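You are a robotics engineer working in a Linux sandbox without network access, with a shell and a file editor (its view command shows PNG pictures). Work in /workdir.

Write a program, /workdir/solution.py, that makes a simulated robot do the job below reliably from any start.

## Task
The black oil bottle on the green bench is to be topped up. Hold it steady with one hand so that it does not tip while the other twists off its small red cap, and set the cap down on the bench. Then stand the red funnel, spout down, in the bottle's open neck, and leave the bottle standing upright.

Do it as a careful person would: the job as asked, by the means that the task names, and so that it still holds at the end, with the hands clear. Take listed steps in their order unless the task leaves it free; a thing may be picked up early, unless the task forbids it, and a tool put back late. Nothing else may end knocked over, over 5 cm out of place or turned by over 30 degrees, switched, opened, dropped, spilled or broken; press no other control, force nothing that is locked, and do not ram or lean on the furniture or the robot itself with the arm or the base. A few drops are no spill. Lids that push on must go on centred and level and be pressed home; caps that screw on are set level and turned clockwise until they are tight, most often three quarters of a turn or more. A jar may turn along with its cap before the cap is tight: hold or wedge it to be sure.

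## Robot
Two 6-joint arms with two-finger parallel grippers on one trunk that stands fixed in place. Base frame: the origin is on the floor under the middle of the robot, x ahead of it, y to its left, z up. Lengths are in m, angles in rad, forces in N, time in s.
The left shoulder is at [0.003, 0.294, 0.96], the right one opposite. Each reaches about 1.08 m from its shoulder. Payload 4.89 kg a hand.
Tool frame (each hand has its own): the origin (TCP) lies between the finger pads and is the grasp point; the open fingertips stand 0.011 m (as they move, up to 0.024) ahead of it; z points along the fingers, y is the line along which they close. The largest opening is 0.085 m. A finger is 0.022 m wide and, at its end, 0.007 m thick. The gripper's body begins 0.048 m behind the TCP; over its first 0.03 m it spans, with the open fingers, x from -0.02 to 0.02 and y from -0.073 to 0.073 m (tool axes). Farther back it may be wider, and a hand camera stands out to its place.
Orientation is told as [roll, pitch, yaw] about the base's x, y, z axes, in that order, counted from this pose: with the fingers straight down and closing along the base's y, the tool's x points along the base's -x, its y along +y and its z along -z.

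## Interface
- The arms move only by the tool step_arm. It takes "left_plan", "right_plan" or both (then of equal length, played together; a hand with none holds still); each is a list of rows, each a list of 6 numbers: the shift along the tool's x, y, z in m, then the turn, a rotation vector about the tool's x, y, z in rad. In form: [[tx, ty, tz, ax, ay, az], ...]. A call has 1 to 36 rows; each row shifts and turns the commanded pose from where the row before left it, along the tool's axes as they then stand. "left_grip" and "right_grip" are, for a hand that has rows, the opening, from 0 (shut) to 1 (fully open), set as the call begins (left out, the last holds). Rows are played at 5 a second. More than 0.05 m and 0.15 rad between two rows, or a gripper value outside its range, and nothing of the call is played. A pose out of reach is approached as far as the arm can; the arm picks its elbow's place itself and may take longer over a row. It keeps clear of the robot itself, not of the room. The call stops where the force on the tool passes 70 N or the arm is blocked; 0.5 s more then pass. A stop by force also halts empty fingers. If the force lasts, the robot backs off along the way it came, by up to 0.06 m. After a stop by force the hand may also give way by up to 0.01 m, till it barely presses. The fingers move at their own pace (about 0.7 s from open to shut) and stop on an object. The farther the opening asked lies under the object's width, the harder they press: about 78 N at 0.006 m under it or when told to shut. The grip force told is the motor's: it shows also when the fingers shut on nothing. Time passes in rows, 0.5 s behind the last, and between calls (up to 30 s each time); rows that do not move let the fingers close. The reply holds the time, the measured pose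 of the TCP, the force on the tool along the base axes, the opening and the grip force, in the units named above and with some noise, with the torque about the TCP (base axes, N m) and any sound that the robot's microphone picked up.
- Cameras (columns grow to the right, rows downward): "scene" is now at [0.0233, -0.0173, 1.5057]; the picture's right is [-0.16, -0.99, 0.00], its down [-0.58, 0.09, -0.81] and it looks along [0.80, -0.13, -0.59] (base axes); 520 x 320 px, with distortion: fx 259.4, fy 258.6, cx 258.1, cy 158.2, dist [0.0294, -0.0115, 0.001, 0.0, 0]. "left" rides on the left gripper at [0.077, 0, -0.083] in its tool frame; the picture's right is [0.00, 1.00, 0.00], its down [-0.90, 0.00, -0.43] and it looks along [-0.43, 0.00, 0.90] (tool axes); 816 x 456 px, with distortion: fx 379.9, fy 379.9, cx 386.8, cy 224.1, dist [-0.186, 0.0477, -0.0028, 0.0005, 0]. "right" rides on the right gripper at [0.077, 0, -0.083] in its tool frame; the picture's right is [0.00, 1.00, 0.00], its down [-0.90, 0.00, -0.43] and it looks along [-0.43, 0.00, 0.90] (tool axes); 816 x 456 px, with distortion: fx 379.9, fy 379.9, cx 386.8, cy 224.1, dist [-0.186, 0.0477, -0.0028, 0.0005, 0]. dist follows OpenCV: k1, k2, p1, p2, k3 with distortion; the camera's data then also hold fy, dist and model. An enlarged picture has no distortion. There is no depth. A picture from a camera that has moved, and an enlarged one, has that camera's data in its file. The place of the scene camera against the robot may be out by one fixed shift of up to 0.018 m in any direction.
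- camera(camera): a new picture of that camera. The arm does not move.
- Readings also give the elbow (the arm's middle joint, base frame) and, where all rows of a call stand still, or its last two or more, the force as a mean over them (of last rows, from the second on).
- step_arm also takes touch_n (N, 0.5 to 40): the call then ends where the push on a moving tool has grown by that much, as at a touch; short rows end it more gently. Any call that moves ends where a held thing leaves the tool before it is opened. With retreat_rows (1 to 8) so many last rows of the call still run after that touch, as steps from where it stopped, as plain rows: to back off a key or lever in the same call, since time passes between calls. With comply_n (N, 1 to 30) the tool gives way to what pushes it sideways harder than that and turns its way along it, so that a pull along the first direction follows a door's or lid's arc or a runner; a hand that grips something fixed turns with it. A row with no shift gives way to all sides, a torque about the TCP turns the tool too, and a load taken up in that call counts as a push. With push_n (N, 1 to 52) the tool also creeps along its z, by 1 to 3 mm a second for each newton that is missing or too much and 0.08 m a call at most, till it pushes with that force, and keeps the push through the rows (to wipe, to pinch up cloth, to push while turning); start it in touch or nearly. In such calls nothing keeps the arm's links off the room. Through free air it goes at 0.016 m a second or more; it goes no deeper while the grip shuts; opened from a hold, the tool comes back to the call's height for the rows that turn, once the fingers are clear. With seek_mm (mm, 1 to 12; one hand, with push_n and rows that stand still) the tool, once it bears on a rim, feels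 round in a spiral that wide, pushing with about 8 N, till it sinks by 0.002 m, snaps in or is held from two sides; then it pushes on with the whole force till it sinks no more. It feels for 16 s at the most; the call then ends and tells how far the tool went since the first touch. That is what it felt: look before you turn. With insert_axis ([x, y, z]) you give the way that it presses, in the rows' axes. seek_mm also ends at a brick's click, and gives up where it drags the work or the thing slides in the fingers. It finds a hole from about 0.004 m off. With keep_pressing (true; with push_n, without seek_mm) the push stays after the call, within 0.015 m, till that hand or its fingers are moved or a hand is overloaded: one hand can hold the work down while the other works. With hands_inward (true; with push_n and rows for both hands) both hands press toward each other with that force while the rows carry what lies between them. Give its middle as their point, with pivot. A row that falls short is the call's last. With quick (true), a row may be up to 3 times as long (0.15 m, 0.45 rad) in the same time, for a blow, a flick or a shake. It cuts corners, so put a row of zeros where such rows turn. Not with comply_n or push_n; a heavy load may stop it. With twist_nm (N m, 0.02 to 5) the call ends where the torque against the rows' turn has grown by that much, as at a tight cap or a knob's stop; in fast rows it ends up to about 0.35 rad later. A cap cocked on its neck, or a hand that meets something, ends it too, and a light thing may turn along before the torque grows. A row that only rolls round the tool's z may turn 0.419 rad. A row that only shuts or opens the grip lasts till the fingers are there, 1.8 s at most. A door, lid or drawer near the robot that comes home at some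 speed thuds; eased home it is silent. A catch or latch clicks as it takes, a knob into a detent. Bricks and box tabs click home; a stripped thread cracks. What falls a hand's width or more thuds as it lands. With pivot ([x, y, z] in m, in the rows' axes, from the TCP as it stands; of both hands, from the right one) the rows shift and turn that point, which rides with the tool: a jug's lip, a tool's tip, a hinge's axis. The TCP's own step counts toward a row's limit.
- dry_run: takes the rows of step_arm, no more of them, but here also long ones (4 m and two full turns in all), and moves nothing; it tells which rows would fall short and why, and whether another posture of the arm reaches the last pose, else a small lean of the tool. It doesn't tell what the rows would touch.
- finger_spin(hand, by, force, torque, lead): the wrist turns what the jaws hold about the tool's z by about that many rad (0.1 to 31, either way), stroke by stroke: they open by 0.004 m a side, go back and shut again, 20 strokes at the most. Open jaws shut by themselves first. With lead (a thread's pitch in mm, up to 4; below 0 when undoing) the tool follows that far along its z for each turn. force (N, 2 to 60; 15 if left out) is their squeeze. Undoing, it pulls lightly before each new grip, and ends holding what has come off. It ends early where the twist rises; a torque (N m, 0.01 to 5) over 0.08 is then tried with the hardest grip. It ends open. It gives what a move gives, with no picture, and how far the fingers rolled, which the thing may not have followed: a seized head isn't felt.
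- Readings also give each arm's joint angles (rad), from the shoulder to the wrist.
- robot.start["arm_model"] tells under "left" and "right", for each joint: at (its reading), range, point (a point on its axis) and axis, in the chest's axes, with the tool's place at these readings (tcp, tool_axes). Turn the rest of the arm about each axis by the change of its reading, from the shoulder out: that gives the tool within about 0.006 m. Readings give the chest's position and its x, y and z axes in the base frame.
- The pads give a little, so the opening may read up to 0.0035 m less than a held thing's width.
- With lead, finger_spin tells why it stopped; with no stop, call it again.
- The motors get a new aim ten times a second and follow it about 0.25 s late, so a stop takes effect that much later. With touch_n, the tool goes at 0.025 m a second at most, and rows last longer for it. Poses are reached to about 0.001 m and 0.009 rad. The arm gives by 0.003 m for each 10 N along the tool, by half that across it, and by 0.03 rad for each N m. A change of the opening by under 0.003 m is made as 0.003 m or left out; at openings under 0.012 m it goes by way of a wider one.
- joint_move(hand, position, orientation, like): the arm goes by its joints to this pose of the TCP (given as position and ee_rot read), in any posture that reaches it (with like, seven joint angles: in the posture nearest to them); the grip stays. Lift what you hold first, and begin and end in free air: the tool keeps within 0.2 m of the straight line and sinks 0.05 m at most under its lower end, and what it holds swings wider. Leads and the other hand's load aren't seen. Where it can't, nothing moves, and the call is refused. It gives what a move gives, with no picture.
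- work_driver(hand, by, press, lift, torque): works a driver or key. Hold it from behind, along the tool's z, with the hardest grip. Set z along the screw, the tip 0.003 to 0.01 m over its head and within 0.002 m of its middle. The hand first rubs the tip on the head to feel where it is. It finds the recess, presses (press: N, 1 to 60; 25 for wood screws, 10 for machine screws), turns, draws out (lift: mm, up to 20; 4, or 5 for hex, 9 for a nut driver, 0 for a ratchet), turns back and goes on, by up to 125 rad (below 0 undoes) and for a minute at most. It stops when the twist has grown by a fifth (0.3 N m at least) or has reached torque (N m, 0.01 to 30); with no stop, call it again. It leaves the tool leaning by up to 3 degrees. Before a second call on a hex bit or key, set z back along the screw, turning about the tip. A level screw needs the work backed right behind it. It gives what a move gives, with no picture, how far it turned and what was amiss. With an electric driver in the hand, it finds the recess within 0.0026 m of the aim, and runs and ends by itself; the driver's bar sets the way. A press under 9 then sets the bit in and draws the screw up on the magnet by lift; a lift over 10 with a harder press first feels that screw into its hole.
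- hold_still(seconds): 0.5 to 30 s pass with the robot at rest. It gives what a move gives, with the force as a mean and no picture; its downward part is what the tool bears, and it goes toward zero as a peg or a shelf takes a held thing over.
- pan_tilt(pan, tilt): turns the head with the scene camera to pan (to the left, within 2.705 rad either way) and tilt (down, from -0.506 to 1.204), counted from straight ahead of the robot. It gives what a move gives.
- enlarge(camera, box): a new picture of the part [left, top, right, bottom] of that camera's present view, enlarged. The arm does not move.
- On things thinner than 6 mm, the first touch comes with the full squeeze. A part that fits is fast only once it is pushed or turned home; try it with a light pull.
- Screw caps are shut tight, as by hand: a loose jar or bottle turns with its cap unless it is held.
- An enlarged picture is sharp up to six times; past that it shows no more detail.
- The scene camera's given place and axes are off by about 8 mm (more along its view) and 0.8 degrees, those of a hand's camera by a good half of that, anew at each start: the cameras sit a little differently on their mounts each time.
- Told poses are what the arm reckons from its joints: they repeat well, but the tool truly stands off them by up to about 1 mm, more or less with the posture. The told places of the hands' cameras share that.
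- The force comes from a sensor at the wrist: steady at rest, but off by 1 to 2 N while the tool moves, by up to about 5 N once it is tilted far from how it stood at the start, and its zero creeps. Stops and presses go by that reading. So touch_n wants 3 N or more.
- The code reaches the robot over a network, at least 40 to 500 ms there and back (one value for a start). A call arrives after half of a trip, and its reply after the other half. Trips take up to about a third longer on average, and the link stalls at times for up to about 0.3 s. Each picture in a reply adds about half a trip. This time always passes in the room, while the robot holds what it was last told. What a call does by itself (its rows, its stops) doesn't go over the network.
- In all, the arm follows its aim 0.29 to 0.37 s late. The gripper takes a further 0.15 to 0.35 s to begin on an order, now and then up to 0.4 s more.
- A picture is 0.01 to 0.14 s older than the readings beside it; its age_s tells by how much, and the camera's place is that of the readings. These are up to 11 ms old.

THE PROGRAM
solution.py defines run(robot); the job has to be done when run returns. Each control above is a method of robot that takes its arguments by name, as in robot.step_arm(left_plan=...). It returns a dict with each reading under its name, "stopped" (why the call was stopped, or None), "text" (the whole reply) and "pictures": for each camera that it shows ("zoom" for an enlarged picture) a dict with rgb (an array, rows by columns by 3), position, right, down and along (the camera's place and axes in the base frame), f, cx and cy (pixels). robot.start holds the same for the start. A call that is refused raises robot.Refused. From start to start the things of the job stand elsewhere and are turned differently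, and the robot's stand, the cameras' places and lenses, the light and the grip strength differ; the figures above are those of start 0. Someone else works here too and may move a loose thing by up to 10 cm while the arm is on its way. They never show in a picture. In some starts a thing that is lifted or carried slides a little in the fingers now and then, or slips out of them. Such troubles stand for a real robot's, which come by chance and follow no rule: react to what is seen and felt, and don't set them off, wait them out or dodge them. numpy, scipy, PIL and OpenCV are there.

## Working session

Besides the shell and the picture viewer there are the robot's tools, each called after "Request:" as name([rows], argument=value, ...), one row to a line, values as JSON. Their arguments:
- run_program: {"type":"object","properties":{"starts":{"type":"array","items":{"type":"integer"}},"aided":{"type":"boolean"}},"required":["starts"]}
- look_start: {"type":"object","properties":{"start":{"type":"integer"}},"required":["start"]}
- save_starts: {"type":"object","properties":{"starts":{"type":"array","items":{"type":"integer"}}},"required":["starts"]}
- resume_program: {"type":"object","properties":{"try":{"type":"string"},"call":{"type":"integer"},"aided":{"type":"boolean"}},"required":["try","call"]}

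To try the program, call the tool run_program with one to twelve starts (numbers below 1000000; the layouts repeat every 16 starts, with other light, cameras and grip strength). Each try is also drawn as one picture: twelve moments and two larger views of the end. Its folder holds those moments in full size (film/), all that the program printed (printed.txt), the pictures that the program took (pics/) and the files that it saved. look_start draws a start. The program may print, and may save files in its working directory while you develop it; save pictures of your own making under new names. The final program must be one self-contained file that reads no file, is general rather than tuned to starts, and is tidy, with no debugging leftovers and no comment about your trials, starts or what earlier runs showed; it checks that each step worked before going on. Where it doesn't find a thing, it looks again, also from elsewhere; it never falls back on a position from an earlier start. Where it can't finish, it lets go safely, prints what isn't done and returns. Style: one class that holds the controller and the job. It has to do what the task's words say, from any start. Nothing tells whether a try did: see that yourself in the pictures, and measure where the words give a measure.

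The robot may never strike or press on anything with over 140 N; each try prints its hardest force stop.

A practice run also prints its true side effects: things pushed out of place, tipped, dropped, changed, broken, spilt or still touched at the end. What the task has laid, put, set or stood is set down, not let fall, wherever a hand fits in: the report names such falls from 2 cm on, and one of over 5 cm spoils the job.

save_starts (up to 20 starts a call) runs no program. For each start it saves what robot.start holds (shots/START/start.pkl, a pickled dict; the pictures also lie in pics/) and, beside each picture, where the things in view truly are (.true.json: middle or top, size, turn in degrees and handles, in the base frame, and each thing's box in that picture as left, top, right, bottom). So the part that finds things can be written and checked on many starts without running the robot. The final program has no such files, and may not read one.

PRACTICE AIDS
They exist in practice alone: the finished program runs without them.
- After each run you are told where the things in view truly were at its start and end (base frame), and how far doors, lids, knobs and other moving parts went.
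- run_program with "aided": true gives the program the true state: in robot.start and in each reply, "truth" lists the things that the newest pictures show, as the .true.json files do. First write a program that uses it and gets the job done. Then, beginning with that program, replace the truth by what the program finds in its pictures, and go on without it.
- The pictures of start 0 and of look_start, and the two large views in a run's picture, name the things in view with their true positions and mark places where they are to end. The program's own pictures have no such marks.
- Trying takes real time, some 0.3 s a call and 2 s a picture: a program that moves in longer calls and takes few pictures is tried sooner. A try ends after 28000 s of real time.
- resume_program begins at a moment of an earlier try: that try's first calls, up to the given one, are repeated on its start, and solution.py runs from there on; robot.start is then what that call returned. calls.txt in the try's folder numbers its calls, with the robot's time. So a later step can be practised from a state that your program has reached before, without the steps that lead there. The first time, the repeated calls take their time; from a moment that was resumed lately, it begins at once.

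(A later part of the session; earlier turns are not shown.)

```bash
cd /workdir; (timeout 560 python3 dev/fake.py 0 130 move > /tmp/fa.txt 2>&1 &) ; timeout 560 python3 dev/fake.py 200 300 drop cap > /tmp/fb.txt 2>&1; sleep 45; cat /tmp/fa.txt /tmp/fb.txt | cut -c1-420
```

```text
13 E 0.75 b [0.93 0.3 ] -86 f [ 0.84  -0.054] | Not done: stand the funnel in the neck (the bottle can't be brought to where both hands reach it). | ['bottle moved to [0.924 0.242]'] b [0.924 0.242]
200 E 0.65 b [0.803 0.011] -116 f [ 0.801 -0.203] | The cap slipped out and rests on the bench where no hand gets at it.
Done: the cap is on the bench and the funnel stands in the upright bottle. | ['cap dropped at [0.829 0.08 ] [0. 0. 1.]'] b [0.763 0.051]
201 E 0.65 b [0.785 0.181] 33 f [ 0.822 -0.165] | The cap slipped out and rests on the bench where no hand gets at it.
Done: the cap is on the bench and the funnel stands in the upright bottle. | ['cap dropped at [0.864 0.253] [0. 0. 1.]', 'short left [0.785 0.207 1.228] [ 0.107  0.901  0.     0.     0.901  1.571 -2.058] 0.821'] b [0.785 0.181]
203 E 0.65 b [0.758 0.032] -97 f [ 0.813 -0.186] | The cap slipped out and rests on the bench where no hand gets at it.
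Done: the cap is on the bench and the funnel stands in the upright bottle. | ['cap dropped at [0.857 0.146] [0. 0. 1.]'] b [0.758 0.072]
208 E 0.75 b [0.905 0.077] 17 f [ 0.867 -0.261] | The cap slipped out and rests on the bench where no hand gets at it.
Done: the cap is on the bench and the funnel stands in the upright bottle. | ['cap dropped at [0.918 0.145] [0. 0. 1.]'] b [0.825 0.217]
209 E 0.75 b [0.892 0.254] -176 f [ 0.849 -0.107] | The cap slipped out and rests on the bench where no hand gets at it.
Done: the cap is on the bench and the funnel stands in the upright bottle. | ['cap dropped at [0.85  0.129] [0. 0. 1.]', 'short left [0.832 0.234 1.173] [0.067 0.982 0.    0.    0.982 1.571 1.501] 0.820'] b [0.832 0.234]
219 E 0.65 b [0.751 0.301] 175 f [ 0.76  -0.088] | The cap slipped out and rests on the bench where no hand gets at it.
Done: the cap is on the bench and the funnel stands in the upright bottle. | ['cap dropped at [0.862 0.357] [0. 0. 1.]'] b [0.751 0.301]
221 E 0.7 b [0.797 0.334] 61 f [ 0.823 -0.072] | The cap slipped out and rests on the bench where no hand gets at it.
Done: the cap is on the bench and the funnel stands in the upright bottle. | ['cap dropped at [0.874 0.329] [0. 0. 1.]'] b [0.787 0.294]
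226 E 0.75 b [0.908 0.352] 119 f [ 0.912 -0.272] | The cap slipped out and rests on the bench where no hand gets at it.
Done: the cap is on the bench and the funnel stands in the upright bottle. | ['cap dropped at [0.853 0.12 ] [0. 0. 1.]'] b [0.818 0.212]
228 E 0.7 b [0.823 0.185] -78 f [ 0.881 -0.217] | Done: the cap is on the bench and the funnel stands in the upright bottle. | ['cap dropped at [0.795 0.353] [0. 0. 1.]', 'short left [0.813 0.215 1.192] [ 0.093  0.955  0.     0.     0.955  1.571 -0.619] 0.820'] b [0.813 0.185]
230 E 0.7 b [0.832 0.338] 177 f [ 0.834 -0.06 ] | The cap slipped out and rests on the bench where no hand gets at it.
Done: the cap is on the bench and the funnel stands in the upright bottle. | ['cap dropped at [0.889 0.267] [0. 0. 1.]'] b [0.792 0.258]
239 E 0.75 b [0.844 0.264] -32 f [ 0.95  -0.235] | The cap slipped out and rests on the bench where no hand gets at it.
Done: the cap is on the bench and the funnel stands in the upright bottle. | ['cap dropped at [0.874 0.165] [0. 0. 1.]'] b [0.834 0.244]
243 E 0.75 b [0.933 0.305] 153 f [ 0.869 -0.215] | The cap slipped out and rests on the bench where no hand gets at it.
Done: the cap is on the bench and the funnel stands in the upright bottle. | ['cap dropped at [0.874 0.108] [0. 0. 1.]'] b [0.823 0.205]
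244 E 0.75 b [0.872 0.125] 56 f [ 0.863 -0.292] | The cap slipped out and rests on the bench where no hand gets at it.
Done: the cap is on the bench and the funnel stands in the upright bottle. | ['cap dropped at [0.85  0.292] [0. 0. 1.]'] b [0.822 0.205]
246 E 0.75 b [0.855 0.29 ] 79 f [ 0.934 -0.245] | The cap slipped out and rests on the bench where no hand gets at it.
Done: the cap is on the bench and the funnel stands in the upright bottle. | ['cap dropped at [0.924 0.26 ] [0. 0. 1.]', 'short left [0.819 0.255 1.193] [0.04  0.951 0.    0.    0.951 1.571 1.942] 0.817'] b [0.825 0.23 ]
248 E 0.7 b [0.862 0.017] 97 f [ 0.883 -0.214] | Done: the cap is on the bench and the funnel stands in the upright bottle. | ['cap dropped at [0.79  0.197] [0. 0. 1.]', 'short left [0.778 0.105 1.193] [0.242 0.956 0.    0.    0.956 1.571 2.054] 0.823'] b [0.772 0.077]
249 E 0.75 b [0.948 0.347] -166 f [ 0.947 -0.063] | Done: the cap is on the bench and the funnel stands in the upright bottle. | ['cap dropped at [0.87  0.348] [0. 0. 1.]', 'short left [0.8   0.291 1.244] [-0.006  0.882  0.     0.     0.882  1.571 -2.891] 0.828'] b [0.828 0.227]
250 E 0.7 b [0.852 0.028] -98 f [ 0.801 -0.161] | The cap slipped out and rests on the bench where no hand gets at it.
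Done: the cap is on the bench and the funnel stands in the upright bottle. | ['cap dropped at [0.874 0.124] [0. 0. 1.]'] b [0.772 0.068]
251 E 0.65 b [0.834 0.081] -46 f [ 0.811 -0.235] | Done: the cap is on the bench and the funnel stands in the upright bottle. | ['cap dropped at [0.846 0.234] [0. 0. 1.]', 'short left [0.784 0.129 1.193] [ 0.209  0.953  0.     0.     0.953  1.571 -1.814] 0.820'] b [0.784 0.101]
255 E 0.65 b [0.777 0.288] 29 f [ 0.811 -0.128] | The cap slipped out and rests on the bench where no hand gets at it.
Done: the cap is on the bench and the funnel stands in the upright bottle. | ['cap dropped at [0.853 0.364] [0. 0. 1.]'] b [0.777 0.288]
258 E 0.7 b [0.883 0.28 ] -138 f [ 0.855 -0.071] | Done: the cap is on the bench and the funnel stands in the upright bottle. | ['cap dropped at [0.767 0.326] [0. 0. 1.]', 'short left [0.823 0.29  1.21 ] [-0.005  0.932  0.     0.     0.932  1.571  0.54 ] 0.825'] b [0.823 0.26 ]
266 E 0.7 b [0.825 0.338] -85 f [ 0.825 -0.211] | The cap slipped out and rests on the bench where no hand gets at it.
Done: the cap is on the bench and the funnel stands in the upright bottle. | ['cap dropped at [0.825 0.345] [0. 0. 1.]'] b [0.765 0.258]
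267 E 0.7 b [0.814 0.303] -172 f [ 0.852 -0.101] | The cap slipped out and rests on the bench where no hand gets at it.
Done: the cap is on the bench and the funnel stands in the upright bottle. | ['cap dropped at [0.866 0.243] [0. 0. 1.]'] b [0.794 0.283]
268 E 0.75 b [0.883 0.338] 32 f [ 0.948 -0.114] | The cap slipped out and rests on the bench where no hand gets at it.
Done: the cap is on the bench and the funnel stands in the upright bottle. | ['cap dropped at [0.944 0.281] [0. 0. 1.]', 'short left [0.823 0.238 1.192] [0.063 0.958 0.    0.    0.958 1.571 0.33 ] 0.823'] b [0.823 0.238]
270 E 0.7 b [0.877 0.179] -83 f [ 0.798 -0.255] | The cap slipped out and rests on the bench where no hand gets at it.
Done: the cap is on the bench and the funnel stands in the upright bottle. | ['cap dropped at [0.823 0.089] [0. 0. 1.]'] b [0.807 0.159]
271 E 0.75 b [0.928 0.223] -90 f [ 0.856 -0.167] | The cap slipped out and rests on the bench where no hand gets at it.
Done: the cap is on the bench and the funnel stands in the upright bottle. | ['cap dropped at [0.832 0.121] [0. 0. 1.]'] b [0.818 0.203]
276 E 0.7 b [0.768 0.112] 128 f [ 0.799 -0.217] | Done: the cap is on the bench and the funnel stands in the upright bottle. | ['cap dropped at [0.784 0.332] [0. 0. 1.]', 'short left [0.803 0.255 1.228] [ 0.041  0.904  0.     0.     0.904  1.571 -0.458] 0.826'] b [0.768 0.152]
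277 E 0.65 b [0.744 0.162] -166 f [ 0.81  -0.153] | The cap slipped out and rests on the bench where no hand gets at it.
Done: the cap is on the bench and the funnel stands in the upright bottle. | ['cap dropped at [0.768 0.088] [0. 0. 1.]'] b [0.744 0.162]
278 E 0.7 b [0.778 0.104] 32 f [ 0.902 -0.091] | The cap slipped out and rests on the bench where no hand gets at it.
Done: the cap is on the bench and the funnel stands in the upright bottle. | ['cap dropped at [0.868 0.082] [0. 0. 1.]'] b [0.778 0.104]
286 E 0.65 b [0.818 0.03 ] -75 f [ 0.782 -0.233] | Done: the cap is on the bench and the funnel stands in the upright bottle. | ['cap dropped at [0.715 0.185] [0. 0. 1.]', 'short left [0.758 0.105 1.21 ] [0.248 0.926 0.    0.    0.926 1.571 1.424] 0.818'] b [0.758 0.05 ]
287 E 0.75 b [0.91  0.002] 76 f [ 0.831 -0.239] | The cap slipped out and rests on the bench where no hand gets at it.
Done: the cap is on the bench and the funnel stands in the upright bottle. | ['cap dropped at [0.909 0.159] [0. 0. 1.]', 'short left [0.82  0.202 1.173] [0.109 0.98  0.    0.    0.98  1.571 0.998] 0.818'] b [0.82  0.202]
289 E 0.7 b [0.773 0.109] -108 f [ 0.901 -0.176] | The cap slipped out and rests on the bench where no hand gets at it.
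Done: the cap is on the bench and the funnel stands in the upright bottle. | ['cap dropped at [0.863 0.174] [0. 0. 1.]'] b [0.773 0.109]
297 E 0.65 b [0.749 0.111] -70 f [ 0.749 -0.292] | The cap slipped out and rests on the bench where no hand gets at it.
Done: the cap is on the bench and the funnel stands in the upright bottle. | ['cap dropped at [0.815 0.153] [0. 0. 1.]'] b [0.749 0.111]
298 E 0.7 b [0.847 0.169] 155 f [ 0.854 -0.142] | The cap slipped out and rests on the bench where no hand gets at it.
Done: the cap is on the bench and the funnel stands in the upright bottle. | ['cap dropped at [0.883 0.104] [0. 0. 1.]'] b [0.817 0.189]
299 E 0.75 b [0.864 0.01 ] 79 f [ 0.838 -0.254] | The cap slipped out and rests on the bench where no hand gets at it.
Done: the cap is on the bench and the funnel stands in the upright bottle. | ['cap dropped at [0.899 0.185] [0. 0. 1.]'] b [0.824 0.21 ]
Counter({'Done: the cap is on the bench and the funnel stands in the upright bottle.': 73, 'The cap slipped out and rests on the bench where no hand gets at it.\nDone: the cap is on the bench and the fun': 27}) [172.4 184.  202.6]
```

```bash
cd /workdir; cat /tmp/fa.txt | cut -c1-330; cat dev/main.py dev/wrap.py > solution.py
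```

```text
13 E 0.75 b [0.93 0.3 ] -86 f [ 0.84  -0.054] | Not done: stand the funnel in the neck (the bottle can't be brought to where both hands reach it). | ['bottle moved to [0.924 0.242]'] b [0.924 0.242]
124 E 0.75 b [0.92  0.359] 89 f [ 0.918 -0.056] | Not done: stand the funnel in the neck (the bottle can't be brought to where both hands reach it). | ['bottle moved to [0.91  0.234]'] b [0.91  0.234]
Counter({'Done: the cap is on the bench and the funnel stands in the upright bottle.': 128, "Not done: stand the funnel in the neck (the bottle can't be brought to where both hands reach it).": 2}) [163.5 231.6 256.2]
```

Request:
run_program(starts=[10,11,12,13,14,15], aided=true)

```text
start 10: the program ran to its end; ended at 183 s after 112 calls; force stops 0; side effects: none; picture: runs/023_start10/film.png
truly, at the start (base frame, m): way oil bottle middle [0.789, 0.069, 0.961], turned 106.0 degrees; funnel middle [0.964, -0.041, 0.912], turned 67.0 degrees
truly, at the end (base frame, m): way oil bottle middle [0.772, 0.068, 0.961], turned 65.0 degrees; funnel middle [0.779, 0.06, 1.078], turned -52.0 degrees
truly, parts that move: tapping fixture toggle clamp turns from 0 (shut) to 85 (open) degrees: 85 at the start, 85 to 85 on the way, 85 at the end; tapping fixture clamp arm turns from 0 (shut) to 85 (open) degrees: 85 at the start, 85 to 85 on the way, 85 at the end; tapping slide slides from 0 (shut) to 63 (open) mm: 0 at the start, 0 to 0 on the way, 0 at the end; tapping crank turns from 0 (shut) to 360 (open) degrees: 0 at the start, 0 to 0 on the way, 0 at the end; marker head slides from 0 (shut) to 95 (open) mm: 0 at the start, 0 to 0 on the way, 0 at the end
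Done: the cap is on the bench and the funnel stands in the upright bottle.

start 11: the program ran to its end; ended at 265 s after 165 calls; force stops 0; side effects: none; picture: runs/023_start11/film.png
truly, at the start (base frame, m): way oil bottle middle [0.806, 0.085, 0.961], turned 4.0 degrees; funnel middle [0.794, -0.25, 0.912], turned 97.0 degrees
truly, at the end (base frame, m): way oil bottle middle [0.797, 0.124, 0.961], turned 2.0 degrees; funnel middle [1.168, -0.646, 0.92], turned -51.0 degrees
truly, parts that move: marker power switch turns from 0 (shut) to 90 (open) degrees: 0 at the start, 0 to 0 on the way, 0 at the end; vice jaw slides from 0 (shut) to 80 (open) mm: 0 at the start, 0 to 0 on the way, 0 at the end; vice screw bar turns from 0 (shut) to 200 (open) degrees: 0 at the start, 0 to 0 on the way, 0 at the end; marker start button slides from 0 (shut) to 3 (open) mm: -0 at the start, -0 to -0 on the way, -0 at the end
Not done: stand the funnel in the neck (the funnel's spout is out of reach).

start 12: the program ran to its end; ended at 162 s after 113 calls; force stops 0; side effects: none; picture: runs/023_start12/film.png
truly, at the start (base frame, m): way oil bottle middle [0.868, 0.068, 0.961], turned 170.0 degrees; funnel middle [0.822, -0.076, 0.912], turned -52.0 degrees
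truly, at the end (base frame, m): way oil bottle middle [0.787, 0.107, 0.961], turned -166.0 degrees; funnel middle [0.779, 0.113, 1.078], turned 150.0 degrees
truly, parts that move: tapping fixture clamp arm turns from 0 (shut) to 85 (open) degrees: 85 at the start, 85 to 85 on the way, 85 at the end; tapping fixture toggle clamp turns from 0 (shut) to 85 (open) degrees: 85 at the start, 85 to 85 on the way, 85 at the end; tapping slide slides from 0 (shut) to 63 (open) mm: 0 at the start, 0 to 0 on the way, 0 at the end
Done: the cap is on the bench and the funnel stands in the upright bottle.

start 13: the program ran to its end; ended at 158 s after 95 calls; force stops 0; side effects: none; picture: runs/023_start13/film.png
truly, at the start (base frame, m): way oil bottle middle [0.829, 0.052, 0.961], turned -113.0 degrees; funnel middle [0.9, -0.222, 0.912], turned -97.0 degrees
truly, at the end (base frame, m): way oil bottle middle [0.779, 0.093, 0.961], turned -113.0 degrees; funnel middle [0.777, 0.102, 1.077], turned 103.0 degrees
truly, parts that move: tapping fixture toggle clamp turns from 0 (shut) to 85 (open) degrees: 85 at the start, 85 to 85 on the way, 85 at the end; tapping fixture clamp arm turns from 0 (shut) to 85 (open) degrees: 85 at the start, 85 to 85 on the way, 85 at the end
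Done: the cap is on the bench and the funnel stands in the upright bottle.

start 14: the program ran to its end; ended at 195 s after 112 calls; force stops 0; side effects: none; picture: runs/023_start14/film.png
truly, at the start (base frame, m): way oil bottle middle [0.785, 0.316, 0.961], turned 83.0 degrees; funnel middle [0.822, -0.121, 0.912], turned -12.0 degrees; lid middle [0.785, 0.316, 1.065], turned 83.0 degrees
truly, at the end (base frame, m): way oil bottle middle [0.824, 0.241, 0.961], turned 58.0 degrees; funnel middle [0.826, 0.252, 1.079], turned 76.0 degrees
Done: the cap is on the bench and the funnel stands in the upright bottle.

start 15: the program ran to its end; ended at 161 s after 104 calls; force stops 0; side effects: none; picture: runs/023_start15/film.png
truly, at the start (base frame, m): way oil bottle middle [0.769, 0.306, 0.961], turned -123.0 degrees; funnel middle [0.839, -0.296, 0.912], turned -76.0 degrees; lid middle [0.769, 0.306, 1.065], turned -123.0 degrees
truly, at the end (base frame, m): way oil bottle middle [0.767, 0.307, 0.961], turned -122.0 degrees; funnel middle [0.758, 0.312, 1.078], turned 151.0 degrees
Done: the cap is on the bench and the funnel stands in the upright bottle.
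```

```bash
cd /workdir; cut -c1-260 runs/023_start11/log.txt | sed -n '/seat_funnel/,$p'
```

```text
 49   95.2  seat_funnel
 49   95.2   survey
 51   99.1    travel -> True right [ 0.488 -0.246  1.294] hd 6 dip 27 q [ 0.08 -0.24  0.    1.5  -0.79 -1.55 -0.01]
 53  104.6    travel -> True left [0.552 0.24  1.351] hd -6 dip 68 q [ 0.09 -0.08  0.    1.23  1.53  1.57 -0.  ]
 55  104.6    find_bottle -> [0.797 0.124 0.85 ] c=0.71/0.73 err [0.3 0. ] yaw -1.8
 55  104.6    find_funnel -> [ 0.795 -0.262  0.85 ] c=0.91/0.95 err radial 2.1 axial -0.5 tilt 0/0
 55  104.6   set_posture right -1
 55  104.6   plan_funnel_grip -> right [-0.008  0.     0.09 ] hd 0 dip 6
 55  104.6   watch_neck [0.794 0.117 1.087] hd 69 dip -6
 57  108.3    travel -> True left [0.641 0.153 1.295] hd -21 dip 60 q [ 0.19  0.07  0.    1.32  1.91  1.48 -0.16]
 58  108.3   watch_neck -> ..
 58  108.3   close_in right [-0.008  0.     0.09 ] hd 0 dip 6 .. [ 0.795 -0.262  0.85 ] hd 0 dip -90
 60  112.3    travel -> True right [ 0.657 -0.262  0.953] hd 0 dip 6 q [ 0.07  0.28  0.    2.14  0.75 -1.64  0.  ]
 61  112.3    track_funnel -> [ 0.795 -0.261  0.85 ] c=0.93/0.98 err radial 0.8 axial -0.5 tilt 0/0
 63  114.2    track_funnel -> [ 0.795 -0.26   0.85 ] c=0.93/0.98 err radial 0.3 axial -0.5 tilt 0/0
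 65  116.2    track_funnel -> [ 0.796 -0.26   0.85 ] c=0.92/0.98 err radial 0.6 axial -0.5 tilt 0/0
 66  117.7   close_in -> True
 67  119.7    . step_arm right grip 30 [ 0.788 -0.26   0.94 ] gap 0.0296 0.2 F [-0.9, 4.0, -1.5]  way[0.797,0.124,0.961]t0 lid[0.796,0.282,0.861]t0 fun[0.794,-0.25,0.912]t0
 68  121.3    . step_arm right grip 0 [ 0.788 -0.26   0.94 ] gap 0.018 65.4 F [-0.7, 3.9, -1.9]  way[0.797,0.124,0.961]t0 lid[0.796,0.282,0.861]t0 fun[0.794,-0.25,0.913]t0
 68  121.3   grasp -> True
 68  121.3   turn_over [0.794 0.117 1.087] hd 69 dip -6
 68  121.3    plan_put_down -> [ 0.808 -0.26   0.94 ] hd 0 dip 6
 71  126.8      . step_arm right  [ 0.798 -0.261  1.012] gap 0.0 52.0 F [-0.9, 4.0, -1.6] stopped in row 13 (right hand): the held thing left the tool way[0.797,0.124,0.961]t0 lid[0.796,0.282,0.861]t0 fun[0.834,-0.487,0.912]t0
 71  126.8     follow -> SHORT right by [-10.2  -0.6  -7.5] rot 1.26
 71  126.8    travel -> False right [ 0.808 -0.26   1.02 ] hd 0 dip 6 q [ 0.05  0.44  0.    1.69  0.46 -1.62 -1.3 ]
 71  126.8   turn_over -> False
 71  126.8   put_down right
 72  128.3    . step_arm right grip 8 [ 0.798 -0.261  1.012] gap 0.008 0.0 F [-0.7, 3.8, -2.0]  way[0.797,0.124,0.961]t0 lid[0.796,0.282,0.861]t0 fun[0.834,-0.487,0.912]t0
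 73  130.2    . step_arm right grip 85 [ 0.798 -0.261  1.012] gap 0.0852 0.1 F [-0.7, 4.1, -2.0]  way[0.797,0.124,0.961]t0 lid[0.796,0.282,0.861]t0 fun[0.834,-0.487,0.912]t0
 73  130.2   put_down -> False
 73  130.2   survey
 75  133.8    travel -> True right [ 0.488 -0.246  1.294] hd 6 dip 27 q [ 0.08 -0.24  0.    1.5  -0.79 -1.55 -0.01]
 77  135.7    travel -> True left [0.552 0.24  1.351] hd -6 dip 68 q [ 0.09 -0.09  0.    1.25  1.55  1.57 -0.01]
 79  135.7    find_bottle -> [0.797 0.124 0.85 ] c=0.71/0.73 err [ 0.3 -0. ] yaw -1.1
 79  135.7    find_funnel -> [ 0.833 -0.499  0.85 ] c=0.92/0.95 err radial 2.4 axial -0.5 tilt 0/0
 79  135.7   set_posture right -1
 79  135.7   plan_funnel_grip -> right [-0.008  0.002  0.09 ] hd -15 dip 6
 79  135.7   watch_neck [0.794 0.117 1.087] hd 69 dip -6
 81  139.4    travel -> True left [0.641 0.153 1.295] hd -21 dip 60 q [ 0.18  0.07  0.    1.32  1.9   1.48 -0.16]
 82  139.4   watch_neck -> ..
 82  139.4   close_in right [-0.008  0.002  0.09 ] hd -15 dip 6 .. [ 0.833 -0.499  0.85 ] hd 0 dip -90
 84  144.1    travel -> True right [ 0.7   -0.464  0.953] hd -15 dip 6 q [-0.29  0.31  0.    2.08  0.72 -1.54 -0.01]
 85  144.1    track_funnel -> [ 0.835 -0.497  0.85 ] c=0.92/0.99 err radial -0.0 axial -0.5 tilt 0/0
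 87  146.0    track_funnel -> [ 0.835 -0.497  0.85 ] c=0.90/0.98 err radial 0.2 axial -0.5 tilt 0/0
 89  147.8    track_funnel -> [ 0.836 -0.497  0.85 ] c=0.91/0.98 err radial 0.7 axial -0.5 tilt 0/0
 90  149.3   close_in -> True
 91  151.2    . step_arm right grip 30 [ 0.828 -0.495  0.939] gap 0.03 0.0 F [0.3, 5.0, -0.8]  way[0.797,0.124,0.961]t0 lid[0.796,0.282,0.861]t0 fun[0.834,-0.487,0.912]t0
 92  152.8    . step_arm right grip 0 [ 0.828 -0.495  0.939] gap 0.018 64.5 F [0.1, 4.9, -1.0]  way[0.797,0.124,0.961]t0 lid[0.796,0.282,0.861]t0 fun[0.834,-0.487,0.913]t0
 92  152.8   grasp -> True
 92  152.8   turn_over [0.794 0.117 1.087] hd 69 dip -6
 92  152.8    plan_put_down -> [ 0.828 -0.495  0.939] hd -15 dip 5
 95  160.8    travel -> True right [ 0.828 -0.495  1.02 ] hd -15 dip 5 q [-0.27  0.46  0.    1.63  0.43 -1.57 -2.55]
 95  160.8   turn_over -> True
 95  160.8   insert_funnel [0.794 0.117 1.087] hd 69 dip -6 ..
 97  165.7    travel -> True right [0.766 0.042 1.119] hd 69 dip -6 q [ 0.16  0.63  0.    1.23  0.49 -0.54 -2.97]
 98  165.7     track_bottle -> [0.798 0.124 0.85 ] c=0.72/0.77 err [ 1.  -0.4] yaw -4.1
 98  165.7    track_insertion -> True tip [ 23.359  -0.    -47.649] [0.767 0.055 1.201] c=0.00/0.00 err radial -1.0 axial 0.5 tilt 152/152
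 98  165.7   insert_funnel -> False
 98  165.7   put_down right
 98  165.7    plan_put_down -> [ 0.828 -0.495  0.939] hd -15 dip 5
100  171.1    travel -> True right [ 0.828 -0.495  1.02 ] hd -15 dip 5 q [-0.28  0.46  0.    1.64  0.43 -1.56 -2.53]
102  176.8    travel -> True right [ 0.828 -0.495  0.984] hd -15 dip 5 q [-0.27  0.51  0.    1.67  0.52 -1.57 -0.01]
103  179.4     . step_arm right  [ 0.827 -0.494  0.959] gap 0.0144 58.7 F [-0.1, 4.7, -0.4] stopped in row 9 (right hand): the force on the tool changed by as much as was asked way[0.797,0.124,0.961]t0 lid[0.796,0.282,0.861]t0 fun[0.813,-0.481,0.93]t28
103  179.4    follow -> SHORT right by [-0.9  0.3 39.8] rot 0.01
104  180.7    . step_arm right grip 22 [ 0.827 -0.494  0.959] gap 0.022 0.0 F [-0.2, 5.4, -0.6]  way[0.797,0.124,0.961]t0 lid[0.796,0.282,0.861]t0 fun[0.829,-0.484,0.912]t0
105  182.6    . step_arm right grip 85 [ 0.827 -0.494  0.959] gap 0.0852 0.1 F [-0.3, 5.6, -0.3]  way[0.797,0.124,0.961]t0 lid[0.796,0.282,0.861]t0 fun[0.829,-0.484,0.912]t0
105  182.6   put_down -> True
105  182.6   survey
107  186.4    travel -> True right [ 0.488 -0.246  1.294] hd 6 dip 27 q [ 0.1  -0.24  0.    1.51 -0.78 -1.57 -0.  ]
109  188.4    travel -> True left [0.552 0.24  1.351] hd -6 dip 68 q [ 0.09 -0.09  0.    1.25  1.54  1.57 -0.01]
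111  188.4    find_bottle -> [0.797 0.124 0.85 ] c=0.71/0.73 err [0.2 0. ] yaw -1.4
111  188.4    find_funnel -> [ 0.828 -0.497  0.85 ] c=0.92/0.95 err radial 3.1 axial -0.5 tilt 0/0
111  188.4   set_posture right -1
111  188.4   plan_funnel_grip -> right [-0.008  0.002  0.09 ] hd -15 dip 6
111  188.4   watch_neck [0.794 0.117 1.087] hd 69 dip -6
113  192.1    travel -> True left [0.641 0.153 1.295] hd -21 dip 60 q [ 0.19  0.07  0.    1.32  1.91  1.48 -0.16]
114  192.1   watch_neck -> ..
114  192.1   close_in right [-0.008  0.002  0.09 ] hd -15 dip 6 .. [ 0.828 -0.497  0.85 ] hd 0 dip -90
116  196.8    travel -> True right [ 0.696 -0.462  0.953] hd -15 dip 6 q [-0.28  0.3   0.    2.1   0.73 -1.55  0.  ]
117  196.8    track_funnel -> [ 0.829 -0.495  0.85 ] c=0.92/0.99 err radial 0.6 axial -0.5 tilt 0/0
119  198.7    track_funnel -> [ 0.829 -0.495  0.85 ] c=0.90/0.98 err radial 0.6 axial -0.5 tilt 0/0
121  200.6    track_funnel -> [ 0.831 -0.495  0.85 ] c=0.91/0.98 err radial 0.9 axial -0.5 tilt 0/0
122  202.1   close_in -> True
123  204.0    . step_arm right grip 30 [ 0.823 -0.493  0.94 ] gap 0.0296 0.0 F [-0.1, 5.4, -0.7]  way[0.797,0.124,0.961]t0 lid[0.796,0.282,0.861]t0 fun[0.829,-0.484,0.912]t0
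124  205.7    . step_arm right grip 0 [ 0.823 -0.493  0.94 ] gap 0.0176 64.8 F [-0.2, 5.5, -0.6]  way[0.797,0.124,0.961]t0 lid[0.796,0.282,0.861]t0 fun[0.829,-0.485,0.913]t0
124  205.7   grasp -> True
124  205.7   turn_over [0.794 0.117 1.087] hd 69 dip -6
124  205.7    plan_put_down -> [ 0.823 -0.493  0.94 ] hd -15 dip 6
127  212.2      . step_arm right  [ 0.822 -0.493  1.016] gap 0.0 52.0 F [-0.2, 5.1, -1.1] stopped in row 18 (right hand): the held thing left the tool way[0.797,0.124,0.961]t0 lid[0.796,0.282,0.861]t0 fun[0.84,-0.756,0.913]t0
127  212.2     follow -> SHORT right by [-0.6  0.3 -3.8] rot 0.71
127  212.2    travel -> False right [ 0.823 -0.493  1.02 ] hd -15 dip 6 q [-0.28  0.45  0.    1.66  0.44 -1.55 -1.84]
127  212.2   turn_over -> False
127  212.2   put_down right
128  214.2    . step_arm right grip 8 [ 0.822 -0.493  1.016] gap 0.008 0.1 F [-0.4, 5.0, -0.7]  way[0.797,0.124,0.961]t0 lid[0.796,0.282,0.861]t0 fun[0.84,-0.756,0.912]t0
129  216.2    . step_arm right grip 85 [ 0.822 -0.493  1.016] gap 0.0852 0.1 F [-0.3, 4.7, -0.8]  way[0.797,0.124,0.961]t0 lid[0.796,0.282,0.861]t0 fun[0.84,-0.756,0.912]t0
129  216.2   put_down -> False
129  216.2   survey
131  220.8    travel -> True right [ 0.488 -0.246  1.294] hd 6 dip 27 q [ 0.08 -0.24  0.    1.5  -0.79 -1.56 -0.01]
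133  222.7    travel -> True left [0.552 0.24  1.351] hd -6 dip 68 q [ 0.09 -0.09  0.    1.25  1.54  1.57 -0.01]
135  222.7    find_bottle -> [0.798 0.124 0.85 ] c=0.71/0.74 err [0.5 0.2] yaw -0.6
135  222.7    find_funnel -> None
137  226.5    travel -> True right [ 0.538 -0.416  1.244] hd 6 dip 27 q [-0.59 -0.25  0.    1.65 -0.76 -0.97 -0.36]
139  228.6    travel -> True left [0.602 0.41  1.301] hd -6 dip 68 q [-0.3  -0.09  0.    1.37  1.63  1.43 -0.38]
141  228.6    find_bottle -> [0.797 0.124 0.85 ] c=0.67/0.70 err [ 0.  -0.2] yaw -1.8
141  228.6    find_funnel -> [ 0.839 -0.77   0.85 ] c=0.94/0.97 err radial 3.7 axial -0.5 tilt 0/0
141  228.6   set_posture right -1
141  228.6   plan_funnel_grip -> right [-0.007  0.004  0.09 ] hd -30 dip 6
141  228.6   watch_neck [0.794 0.116 1.087] hd 69 dip -6
143  232.6    travel -> True left [0.641 0.152 1.295] hd -21 dip 60 q [ 0.19  0.07  0.    1.32  1.91  1.49 -0.15]
144  232.6   watch_neck -> ..
144  232.6   close_in right [-0.007  0.004  0.09 ] hd -30 dip 6 .. [ 0.839 -0.77   0.85 ] hd 0 dip -90
146  237.1    travel -> True right [ 0.721 -0.701  0.953] hd -30 dip 6 q [-0.62  0.45  0.    1.87  0.65 -1.46 -0.01]
147  237.1    track_funnel -> [ 0.837 -0.765  0.85 ] c=0.89/0.99 err radial -0.1 axial -0.5 tilt 0/0
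149  238.8    track_funnel -> [ 0.837 -0.765  0.85 ] c=0.88/0.99 err radial -0.2 axial -0.5 tilt 0/0
151  240.7    track_funnel -> [ 0.838 -0.766  0.85 ] c=0.85/0.97 err radial 0.4 axial -0.5 tilt 0/0
152  242.2   close_in -> True
153  244.3    . step_arm right grip 30 [ 0.832 -0.763  0.94 ] gap 0.0304 0.2 F [0.3, 6.0, -0.2]  way[0.797,0.124,0.961]t0 lid[0.796,0.282,0.861]t0 fun[0.84,-0.756,0.912]t0
154  246.0    . step_arm right grip 0 [ 0.832 -0.763  0.94 ] gap 0.018 65.2 F [0.4, 6.4, -0.6]  way[0.797,0.124,0.961]t0 lid[0.796,0.282,0.861]t0 fun[0.84,-0.756,0.913]t0
154  246.0   grasp -> True
154  246.0   turn_over [0.794 0.116 1.087] hd 69 dip -6
154  246.0    plan_put_down -> [ 0.872 -0.543  0.94 ] hd -30 dip 6
157  253.5      . step_arm right  [ 0.87  -0.557  1.02 ] gap 0.0 45.9 F [0.7, 5.5, -0.5] stopped in row 23 (right hand): the held thing left the tool way[0.797,0.124,0.961]t0 lid[0.796,0.282,0.861]t0 fun[1.168,-0.647,0.921]t9
157  253.5     follow -> SHORT right by [ -2.3 -14.2  -0.3] rot 0.17
157  253.5    travel -> False right [ 0.872 -0.543  1.02 ] hd -30 dip 6 q [-0.25  0.61  0.    1.4   0.33 -1.85 -2.39]
157  253.5   turn_over -> False
157  253.5   put_down right
158  255.0    . step_arm right grip 8 [ 0.87  -0.557  1.02 ] gap 0.008 0.1 F [0.9, 6.0, -0.4]  way[0.797,0.124,0.961]t0 lid[0.796,0.282,0.861]t0 fun[1.168,-0.646,0.92]t9
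159  257.1    . step_arm right grip 85 [ 0.87  -0.557  1.02 ] gap 0.0852 0.0 F [0.7, 6.0, -0.7]  way[0.797,0.124,0.961]t0 lid[0.796,0.282,0.861]t0 fun[1.168,-0.646,0.92]t9
159  257.1   put_down -> False
159  257.1   survey
161  262.6    travel -> True right [ 0.488 -0.246  1.294] hd 6 dip 27 q [ 0.09 -0.24  0.    1.5  -0.78 -1.56 -0.  ]
163  264.6    travel -> True left [0.552 0.24  1.351] hd -6 dip 68 q [ 0.09 -0.09  0.    1.25  1.54  1.57 -0.01]
165  264.6    find_bottle -> [0.797 0.124 0.85 ] c=0.71/0.73 err [0.4 0.1] yaw -0.5
165  264.6    find_funnel -> [ 1.167 -0.65   0.85 ] c=0.77/0.84 err radial -5.6 axial 7.5 tilt 0/9
165  264.6   set_posture right -1
165  264.6    plan_funnel_grip RAISED RuntimeError("the funnel's spout is out of reach")
165  264.6   seat_funnel RAISED RuntimeError("the funnel's spout is out of reach")
165  264.6  let_go
165  264.6  END way[0.797,0.124,0.961]t0 lid[0.796,0.282,0.861]t0 fun[1.168,-0.646,0.92]t9
```

View /workdir/runs/023_start11/film.png

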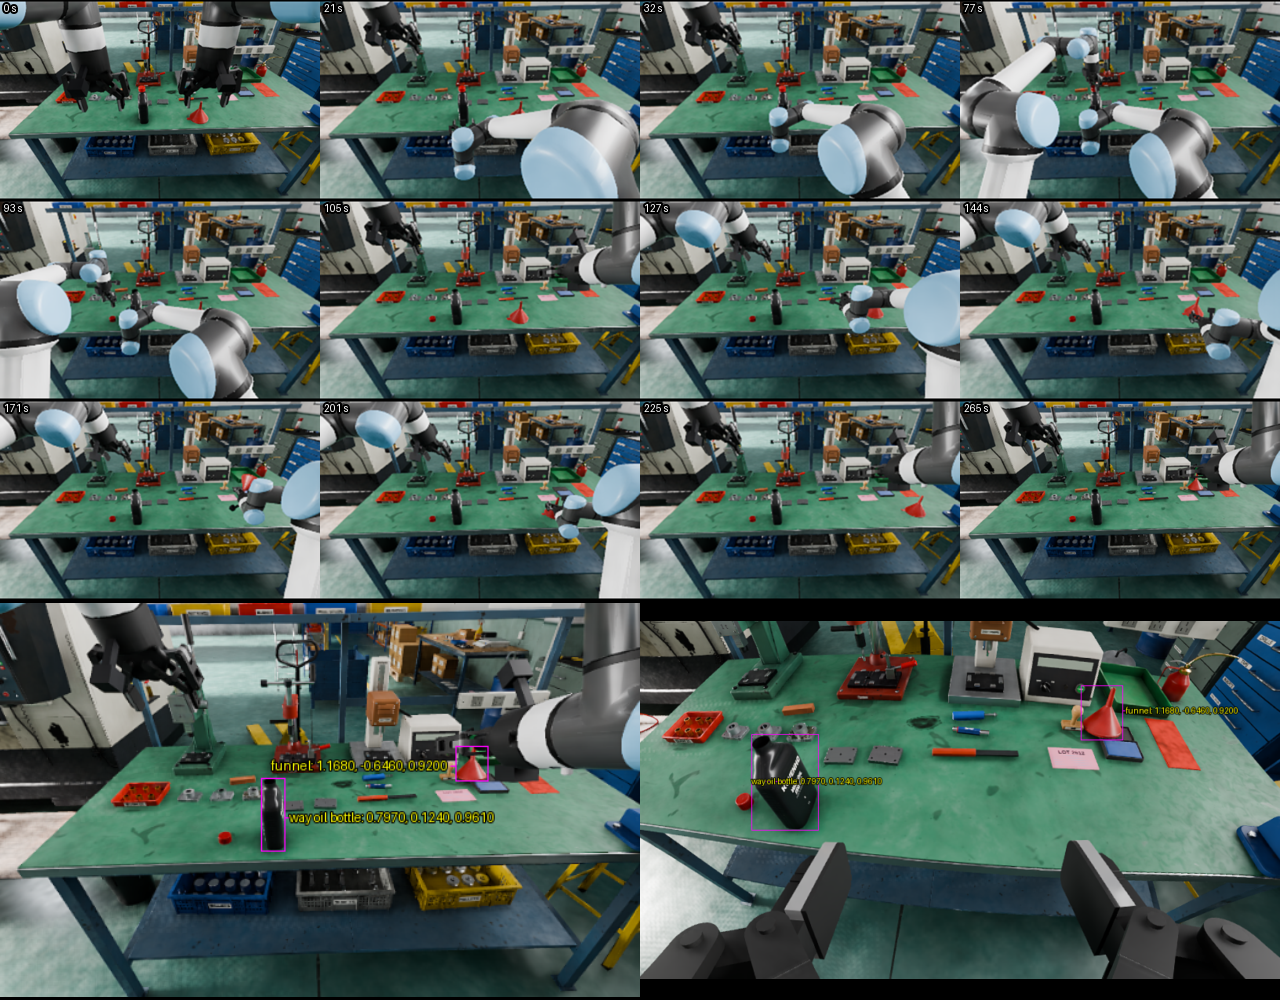

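```bash
cd /workdir; ls dev; ls runs | tr '\n' ' '; echo; for d in runs/02[0-3]_*; do echo "$d: $(grep -c 'left the tool' $d/log.txt) drops; $(grep -o 'tip \[[^]]*\]' $d/log.txt | tr -s ' ' | uniq | head -4 | tr '\n' ' ')"; done
```

```text
bench_edge.py
cal.pkl
cal.py
data1.pkl
e1.py
e2.py
e3.py
e4.py
e5.py
e6.py
f1.py
fake.py
fing.py
lib.py
main.py
main_v1.py
main_v2.py
prof.py
rv.py
scenes.pkl
see.py
sheet.py
t0.py
t1.py
t2.py
t3.py
t4.py
t5.py
t6.py
t7.py
t8.py
t9.py
t_kin.py
wrap.py
002_start1 003_start1 004_start1 005_start1 006_start1 007_start1 008_start0 008_start1 008_start2 009_start1 009_start11 009_start13 009_start14 009_start15 009_start3 009_start4 009_start5 009_start6 009_start7 009_start8 009_start9 010_start1 010_start11 010_start14 010_start17 010_start21 010_start27 010_start30 010_start5 011_start1 011_start11 011_start14 011_start30 011_start5 012_start1 012_start11 012_start14 012_start30 012_start5 013_start32 013_start33 013_start34 013_start35 013_start36 013_start37 013_start38 013_start39 013_start40 013_start41 013_start42 013_start43 014_start44 014_start45 014_start46 014_start47 014_start48 014_start49 014_start50 014_start51 014_start52 014_start53 014_start54 014_start55 015_start0 016_start0 017_start0 018_start0 019_start0 020_start0 020_start1 020_start2 020_start3 020_start4 020_start5 020_start6 020_start7 021_start6 022_start0 022_start2 022_start3 022_start7 022_start8 022_start9 023_start10 023_start11 023_start12 023_start13 023_start14 023_start15 
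runs/020_start0: 0 drops; tip [36.279 -0. 2.927] tip [35.785 -0. 3.191] tip [35.707 0. 4.378] 
runs/020_start1: 0 drops; tip [28.529 0. -5.583] tip [22.82 -0. -9.747] tip [36.817 0. 3.581] tip [35.816 0. 2.924] 
runs/020_start2: 0 drops; tip [24.581 0. 14.509] tip [23.88 0. 16.07] tip [24.718 0. 14.608] tip [24.988 0. 13.65 ] 
runs/020_start3: 0 drops; tip [14.151 -0. 8.71 ] tip [25.727 0. 14.759] tip [24.465 -0. 14.315] tip [23.222 0. 14.086] 
runs/020_start4: 0 drops; tip [25.191 0. 12.502] tip [34.685 -0. -1.488] tip [36.034 -0. 3.056] tip [34.636 -0. -0.408] 
runs/020_start5: 0 drops; tip [30.467 -0. 9.397] tip [32.918 -0. 5.691] tip [33.595 0. 4.287] 
runs/020_start6: 0 drops; tip [33.123 0. 4.989] tip [35.903 0. 3.49 ] tip [35.689 0. 4.154] 
runs/020_start7: 1 drops; tip [23.85 -0. 14.078] tip [21.984 0. 14.448] 
runs/021_start6:  drops; 
runs/022_start0: 0 drops; tip [36.377 -0. 3.545] tip [35.463 0. 2.956] tip [37.103 0. 4.079] 
runs/022_start2: 0 drops; tip [35.53 -0. 4.866] tip [36.282 -0. 4.387] tip [34.937 -0. 9.973] 
runs/022_start3: 0 drops; tip [36.865 -0. 1.151] tip [37.641 -0. 2.909] tip [36.667 -0. 2.029] 
runs/022_start7: 0 drops; tip [39.322 -0. 3.712] tip [38.332 0. 3.398] tip [40.235 0. 4.56 ] 
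runs/022_start8: 0 drops; tip [35.247 0. 2.722] tip [34.909 0. 3.264] tip [34.951 -0. 3.689] 
runs/022_start9: 0 drops; tip [36.632 0. -0.088] tip [36.216 0. 0.392] tip [37.959 0. 0.171] 
runs/023_start10: 0 drops; tip [33.254 0. 2.215] tip [34.449 0. 2.356] tip [34.009 0. 4.611] 
runs/023_start11: 3 drops; tip [ 23.359 -0. -47.649] 
runs/023_start12: 0 drops; tip [37.583 0. 4.163] tip [37.194 0. 5.774] tip [37.4 0. 4.156] 
runs/023_start13: 0 drops; tip [36.444 0. 0.666] tip [37.314 -0. 1.197] tip [37.067 -0. 2.089] 
runs/023_start14: 0 drops; tip [35.705 0. -0.077] tip [36.158 0. 0.979] tip [36.66 0. 1.864] 
runs/023_start15: 0 drops; tip [38.025 -0. 5.129] tip [38.009 0. 4.642] tip [38.662 -0. 6.24 ] grep: runs/021_start6/log.txt: No such file or directory
grep: runs/021_start6/log.txt: No such file or directory
```

```bash
cd /workdir; cat dev/e5.py | cut -c1-220; echo ------; diff dev/e5.py dev/e6.py | cut -c1-220; for r in 009_start11 010_start11 011_start11 012_start11; do echo == $r; cut -c1-200 runs/$r/printed.txt | tail -22; done
```

```text
import io, contextlib
def run(robot):
    b=Bot(robot); T=b.truth; st={'k':None}
    def inhand(tag):
        f=T['funnel']; p,R=b.pose('right'); v=np.r_[R.T@(np.array(f['centre'])-p)*1000,b.last['right_finger_gap']*3000,b.last['right_grasp_force']]
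        if st['k'] is None or np.abs(v-st['k']).max()>3:
            out.append(f"{b.last['t']} {tag:8s} {np.round(v[:3],0)} tilt {f['tilt']} gap {b.last['right_finger_gap']} f {b.last['right_grasp_force']} {f['centre']} {b.last['stopped'] or ''}")
            st['k']=v
        return np.linalg.norm(v[:3])>70
    out=[]; d=np.radians(10)
    def where():
        f=T['funnel']; a=np.radians(f['yaw']); return np.array(f['centre'])[:2]-0.01*np.array([np.cos(a),np.sin(a)])
    with contextlib.redirect_stdout(io.StringIO()):
      R=aim(0.3,d); z=R[:,2]; F0=where(); G=np.r_[F0,0.85+0.089]-AHEAD*z
      b.jmove('right',G-0.2*z+[0,0,0.04],R,-1); b.shot('right'); lost=False
      for cyc in range(4):
        for k in range(3):
            G=np.r_[where(),0.85+0.089]-AHEAD*z; b.go('right',G-(0.1,0.06,0.0)[k]*z,R,v=0.03)
        b.grip('right',0.03); b.grip('right',GAP); st['k']=None; inhand('shut')
        H=G+[0,0,0.07]
        seq=[(G+[0,0,0.03],R),(H,R)]+[(H,aim(0.3,d*(1+r/1.4),r)) for r in (-1.4,-2.8)]+[(H+np.array([0,0.02,0.04])*k,aim(0.3,-d,-2.9)) for k in range(1,4)]
        for k,(p,Rk) in enumerate(seq+seq[-2::-1]):
            b.go('right',p,Rk,v=0.015,w=0.12)
            lost=inhand(f'step {k}')
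            if lost: break
        if lost: break
        b.go('right',G,R,v=0.01,touch_n=4); b.grip('right',0.085)
        if T['funnel']['tilt']>3: break
    print('\n'.join(out))
------
3,29c3,24
<     b=Bot(robot); T=b.truth; st={'k':None}
<     def inhand(tag):
<         f=T['funnel']; p,R=b.pose('right'); v=np.r_[R.T@(np.array(f['centre'])-p)*1000,b.last['right_finger_gap']*3000,b.last['right_grasp_force']]
<         if st['k'] is None or np.abs(v-st['k']).max()>3:
<             out.append(f"{b.last['t']} {tag:8s} {np.round(v[:3],0)} tilt {f['tilt']} gap {b.last['right_finger_gap']} f {b.last['right_grasp_force']} {f['centre']} {b.last['stopped'] or ''}")
<             st['k']=v
<         return np.linalg.norm(v[:3])>70
<     out=[]; d=np.radians(10)
<     def where():
<         f=T['funnel']; a=np.radians(f['yaw']); return np.array(f['centre'])[:2]-0.01*np.array([np.cos(a),np.sin(a)])
<     with contextlib.redirect_stdout(io.StringIO()):
<       R=aim(0.3,d); z=R[:,2]; F0=where(); G=np.r_[F0,0.85+0.089]-AHEAD*z
<       b.jmove('right',G-0.2*z+[0,0,0.04],R,-1); b.shot('right'); lost=False
<       for cyc in range(4):
<         for k in range(3):
<             G=np.r_[where(),0.85+0.089]-AHEAD*z; b.go('right',G-(0.1,0.06,0.0)[k]*z,R,v=0.03)
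<         b.grip('right',0.03); b.grip('right',GAP); st['k']=None; inhand('shut')
<         H=G+[0,0,0.07]
<         seq=[(G+[0,0,0.03],R),(H,R)]+[(H,aim(0.3,d*(1+r/1.4),r)) for r in (-1.4,-2.8)]+[(H+np.array([0,0.02,0.04])*k,aim(0.3,-d,-2.9)) for k in range(1,4)]
<         for k,(p,Rk) in enumerate(seq+seq[-2::-1]):
<             b.go('right',p,Rk,v=0.015,w=0.12)
<             lost=inhand(f'step {k}')
<             if lost: break
<         if lost: break
<         b.go('right',G,R,v=0.01,touch_n=4); b.grip('right',0.085)
<         if T['funnel']['tilt']>3: break
<     print('\n'.join(out))
---
>   b=Bot(robot); T=b.truth; out=[]
>   def keep(cam,tag,pic=None):
>       p=pic or b.shot(cam); P,R=b.pose(cam)
>       out.append(dict(p,cam=cam,tag=tag,P=P,R=R,gap=b.last[cam+'_finger_gap'],truth=dict(T),other=b.pose('left' if cam=='right' else 'right')))
>   with contextlib.redirect_stdout(io.StringIO()):
>     for h in('left','right'): keep(h,'start',robot.start['pictures'][h])
>     plan={}
>     for h,s in(('left',1),('right',-1)):
>         R=aim(np.radians(-5*s),np.radians(66),np.pi); p=np.array([0.44,0.25*s,1.42])-R@[0.077,0,-0.083]
>         b.go(h,p,R)
>     for h in('left','right'): keep(h,'survey')
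>     B=np.array(T['way oil bottle']['centre']); f=T['funnel']; a=np.radians(f['yaw']); F=np.array(f['centre'])[:2]-0.01*np.array([np.cos(a),np.sin(a)])
>     az=np.arctan2(B[1]-0.42,B[0]-0.06)-0.3
>     R=aim(az,np.radians(70),np.pi); c=B+[0,0,0.03]-0.36*R@[-0.43,0,0.903]
>     b.go('left',c-R@[0.077,0,-0.083],R); keep('left','close')
>     az=np.arctan2(F[1]+0.42,F[0]-0.06); R=aim(az,np.radians(6)); z=R[:,2]; G=np.r_[F,0.939]
>     b.jmove('right',G-0.2*z+[0,0,0.06],R,-1); keep('right','far')
>     f=T['funnel']; a=np.radians(f['yaw']); G[:2]=np.array(f['centre'])[:2]-0.01*np.array([np.cos(a),np.sin(a)])
>     b.go('right',G-0.09*z,R); robot.hold_still(seconds=2); keep('right','near'); keep('left','close2')
>     f=T['funnel']; a=np.radians(f['yaw']); G[:2]=np.array(f['centre'])[:2]-0.01*np.array([np.cos(a),np.sin(a)])
>     b.go('right',G-0.007*z,R); keep('right','at')
>   pickle.dump(out,open('views.pkl','wb'))
== 009_start11
12.5 shut       in hand mm [-25.3 -10.   13. ] tilt 0 gap 0.018 f 65.1 [0.794, -0.25, 0.913] None []
13.8 step 0     in hand mm [-26.5  -9.8  13.5] tilt 1 gap 0.018 f 47.4 [0.794, -0.25, 0.932] None []
15.4 step 1     in hand mm [-27.  -10.   12.8] tilt 1 gap 0.018 f 64.2 [0.793, -0.25, 0.956] None []
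27.7 step 8     in hand mm [-30.  -10.2  12. ] tilt 166 gap 0.0172 f 64.4 [0.8, -0.256, 1.078] None []
== 010_start11
12.3 shut     [-25. -10.  14.] tilt 0 gap 0.018 f 18.9 [0.794, -0.25, 0.913] 
14.7 step 0   [-55. -10.  21.] tilt 0 gap 0.0156 f 4.3 [0.797, -0.249, 0.913] 
53.6 shut     [-25. -10.  15.] tilt 0 gap 0.0176 f 16.7 [0.798, -0.25, 0.913] 
93.7 shut     [-24.  -9.  14.] tilt 0 gap 0.0176 f 18.6 [0.799, -0.249, 0.913] 
95.2 step 0   [-51. -10.  19.] tilt 0 gap 0.0156 f 7.9 [0.799, -0.249, 0.917] 
104.8 step 4   [-56. -11.  17.] tilt 165 gap 0.0152 f 5.2 [0.807, -0.261, 1.104] 
120.8 step 12  [-58.  -9.  14.] tilt 0 gap 0.0152 f 5.6 [0.794, -0.251, 0.912] 
== 011_start11
12.3 shut     [-25. -10.  12.] tilt 0 gap 0.018 f 64.3 [0.772, -0.201, 0.913] 
52.2 shut     [-25. -10.  13.] tilt 0 gap 0.0176 f 64.6 [0.772, -0.202, 0.913] 
91.7 shut     [-25. -10.  12.] tilt 0 gap 0.0176 f 64.7 [0.772, -0.202, 0.913] 
93.3 step 0   [-26. -10.  12.] tilt 1 gap 0.0176 f 29.9 [0.772, -0.202, 0.943] 
94.8 step 1   [-25. -10.  13.] tilt 1 gap 0.0176 f 64.6 [0.772, -0.202, 0.982] 
106.0 step 6   [-31. -10.  10.] tilt 166 gap 0.0172 f 65.1 [0.777, -0.168, 1.159] 
119.1 step 12  [-34. -10.   9.] tilt 6 gap 0.0168 f 64.3 [0.768, -0.203, 0.935] 
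131.0 shut     [-26.  -9.  13.] tilt 0 gap 0.0176 f 65.3 [0.764, -0.206, 0.913] 
145.1 step 6   [-30. -10.  10.] tilt 166 gap 0.0172 f 64.8 [0.77, -0.171, 1.158] 
== 012_start11
12.4 shut     [-27. -10. -18.] tilt 0 gap 0.0144 f 58.3 [0.788, -0.252, 0.913] 
13.7 step 0   [-55. -10.  -9.] tilt 0 gap 0.014 f 29.8 [0.792, -0.251, 0.913] 
15.2 step 1   [-55. -10.  -9.] tilt 1 gap 0.014 f 58.9 [0.791, -0.25, 0.953] 
50.5 shut     [-26. -10. -15.] tilt 0 gap 0.0156 f 58.1 [0.788, -0.251, 0.913] 
51.8 step 0   [-57.  -9. -14.] tilt 0 gap 0.012 f 13.5 [0.784, -0.253, 0.913] 
53.3 step 1   [-57.  -9. -14.] tilt 0 gap 0.0124 f 59.7 [0.783, -0.253, 0.952] 
89.5 shut     [-27. -10. -18.] tilt 0 gap 0.0148 f 58.0 [0.776, -0.255, 0.913] 
128.8 shut     [-26.  -9. -15.] tilt 0 gap 0.0184 f 57.5 [0.772, -0.254, 0.913] 
141.6 step 5   [-26. -10. -17.] tilt 166 gap 0.0144 f 58.3 [0.778, -0.239, 1.106] 
```

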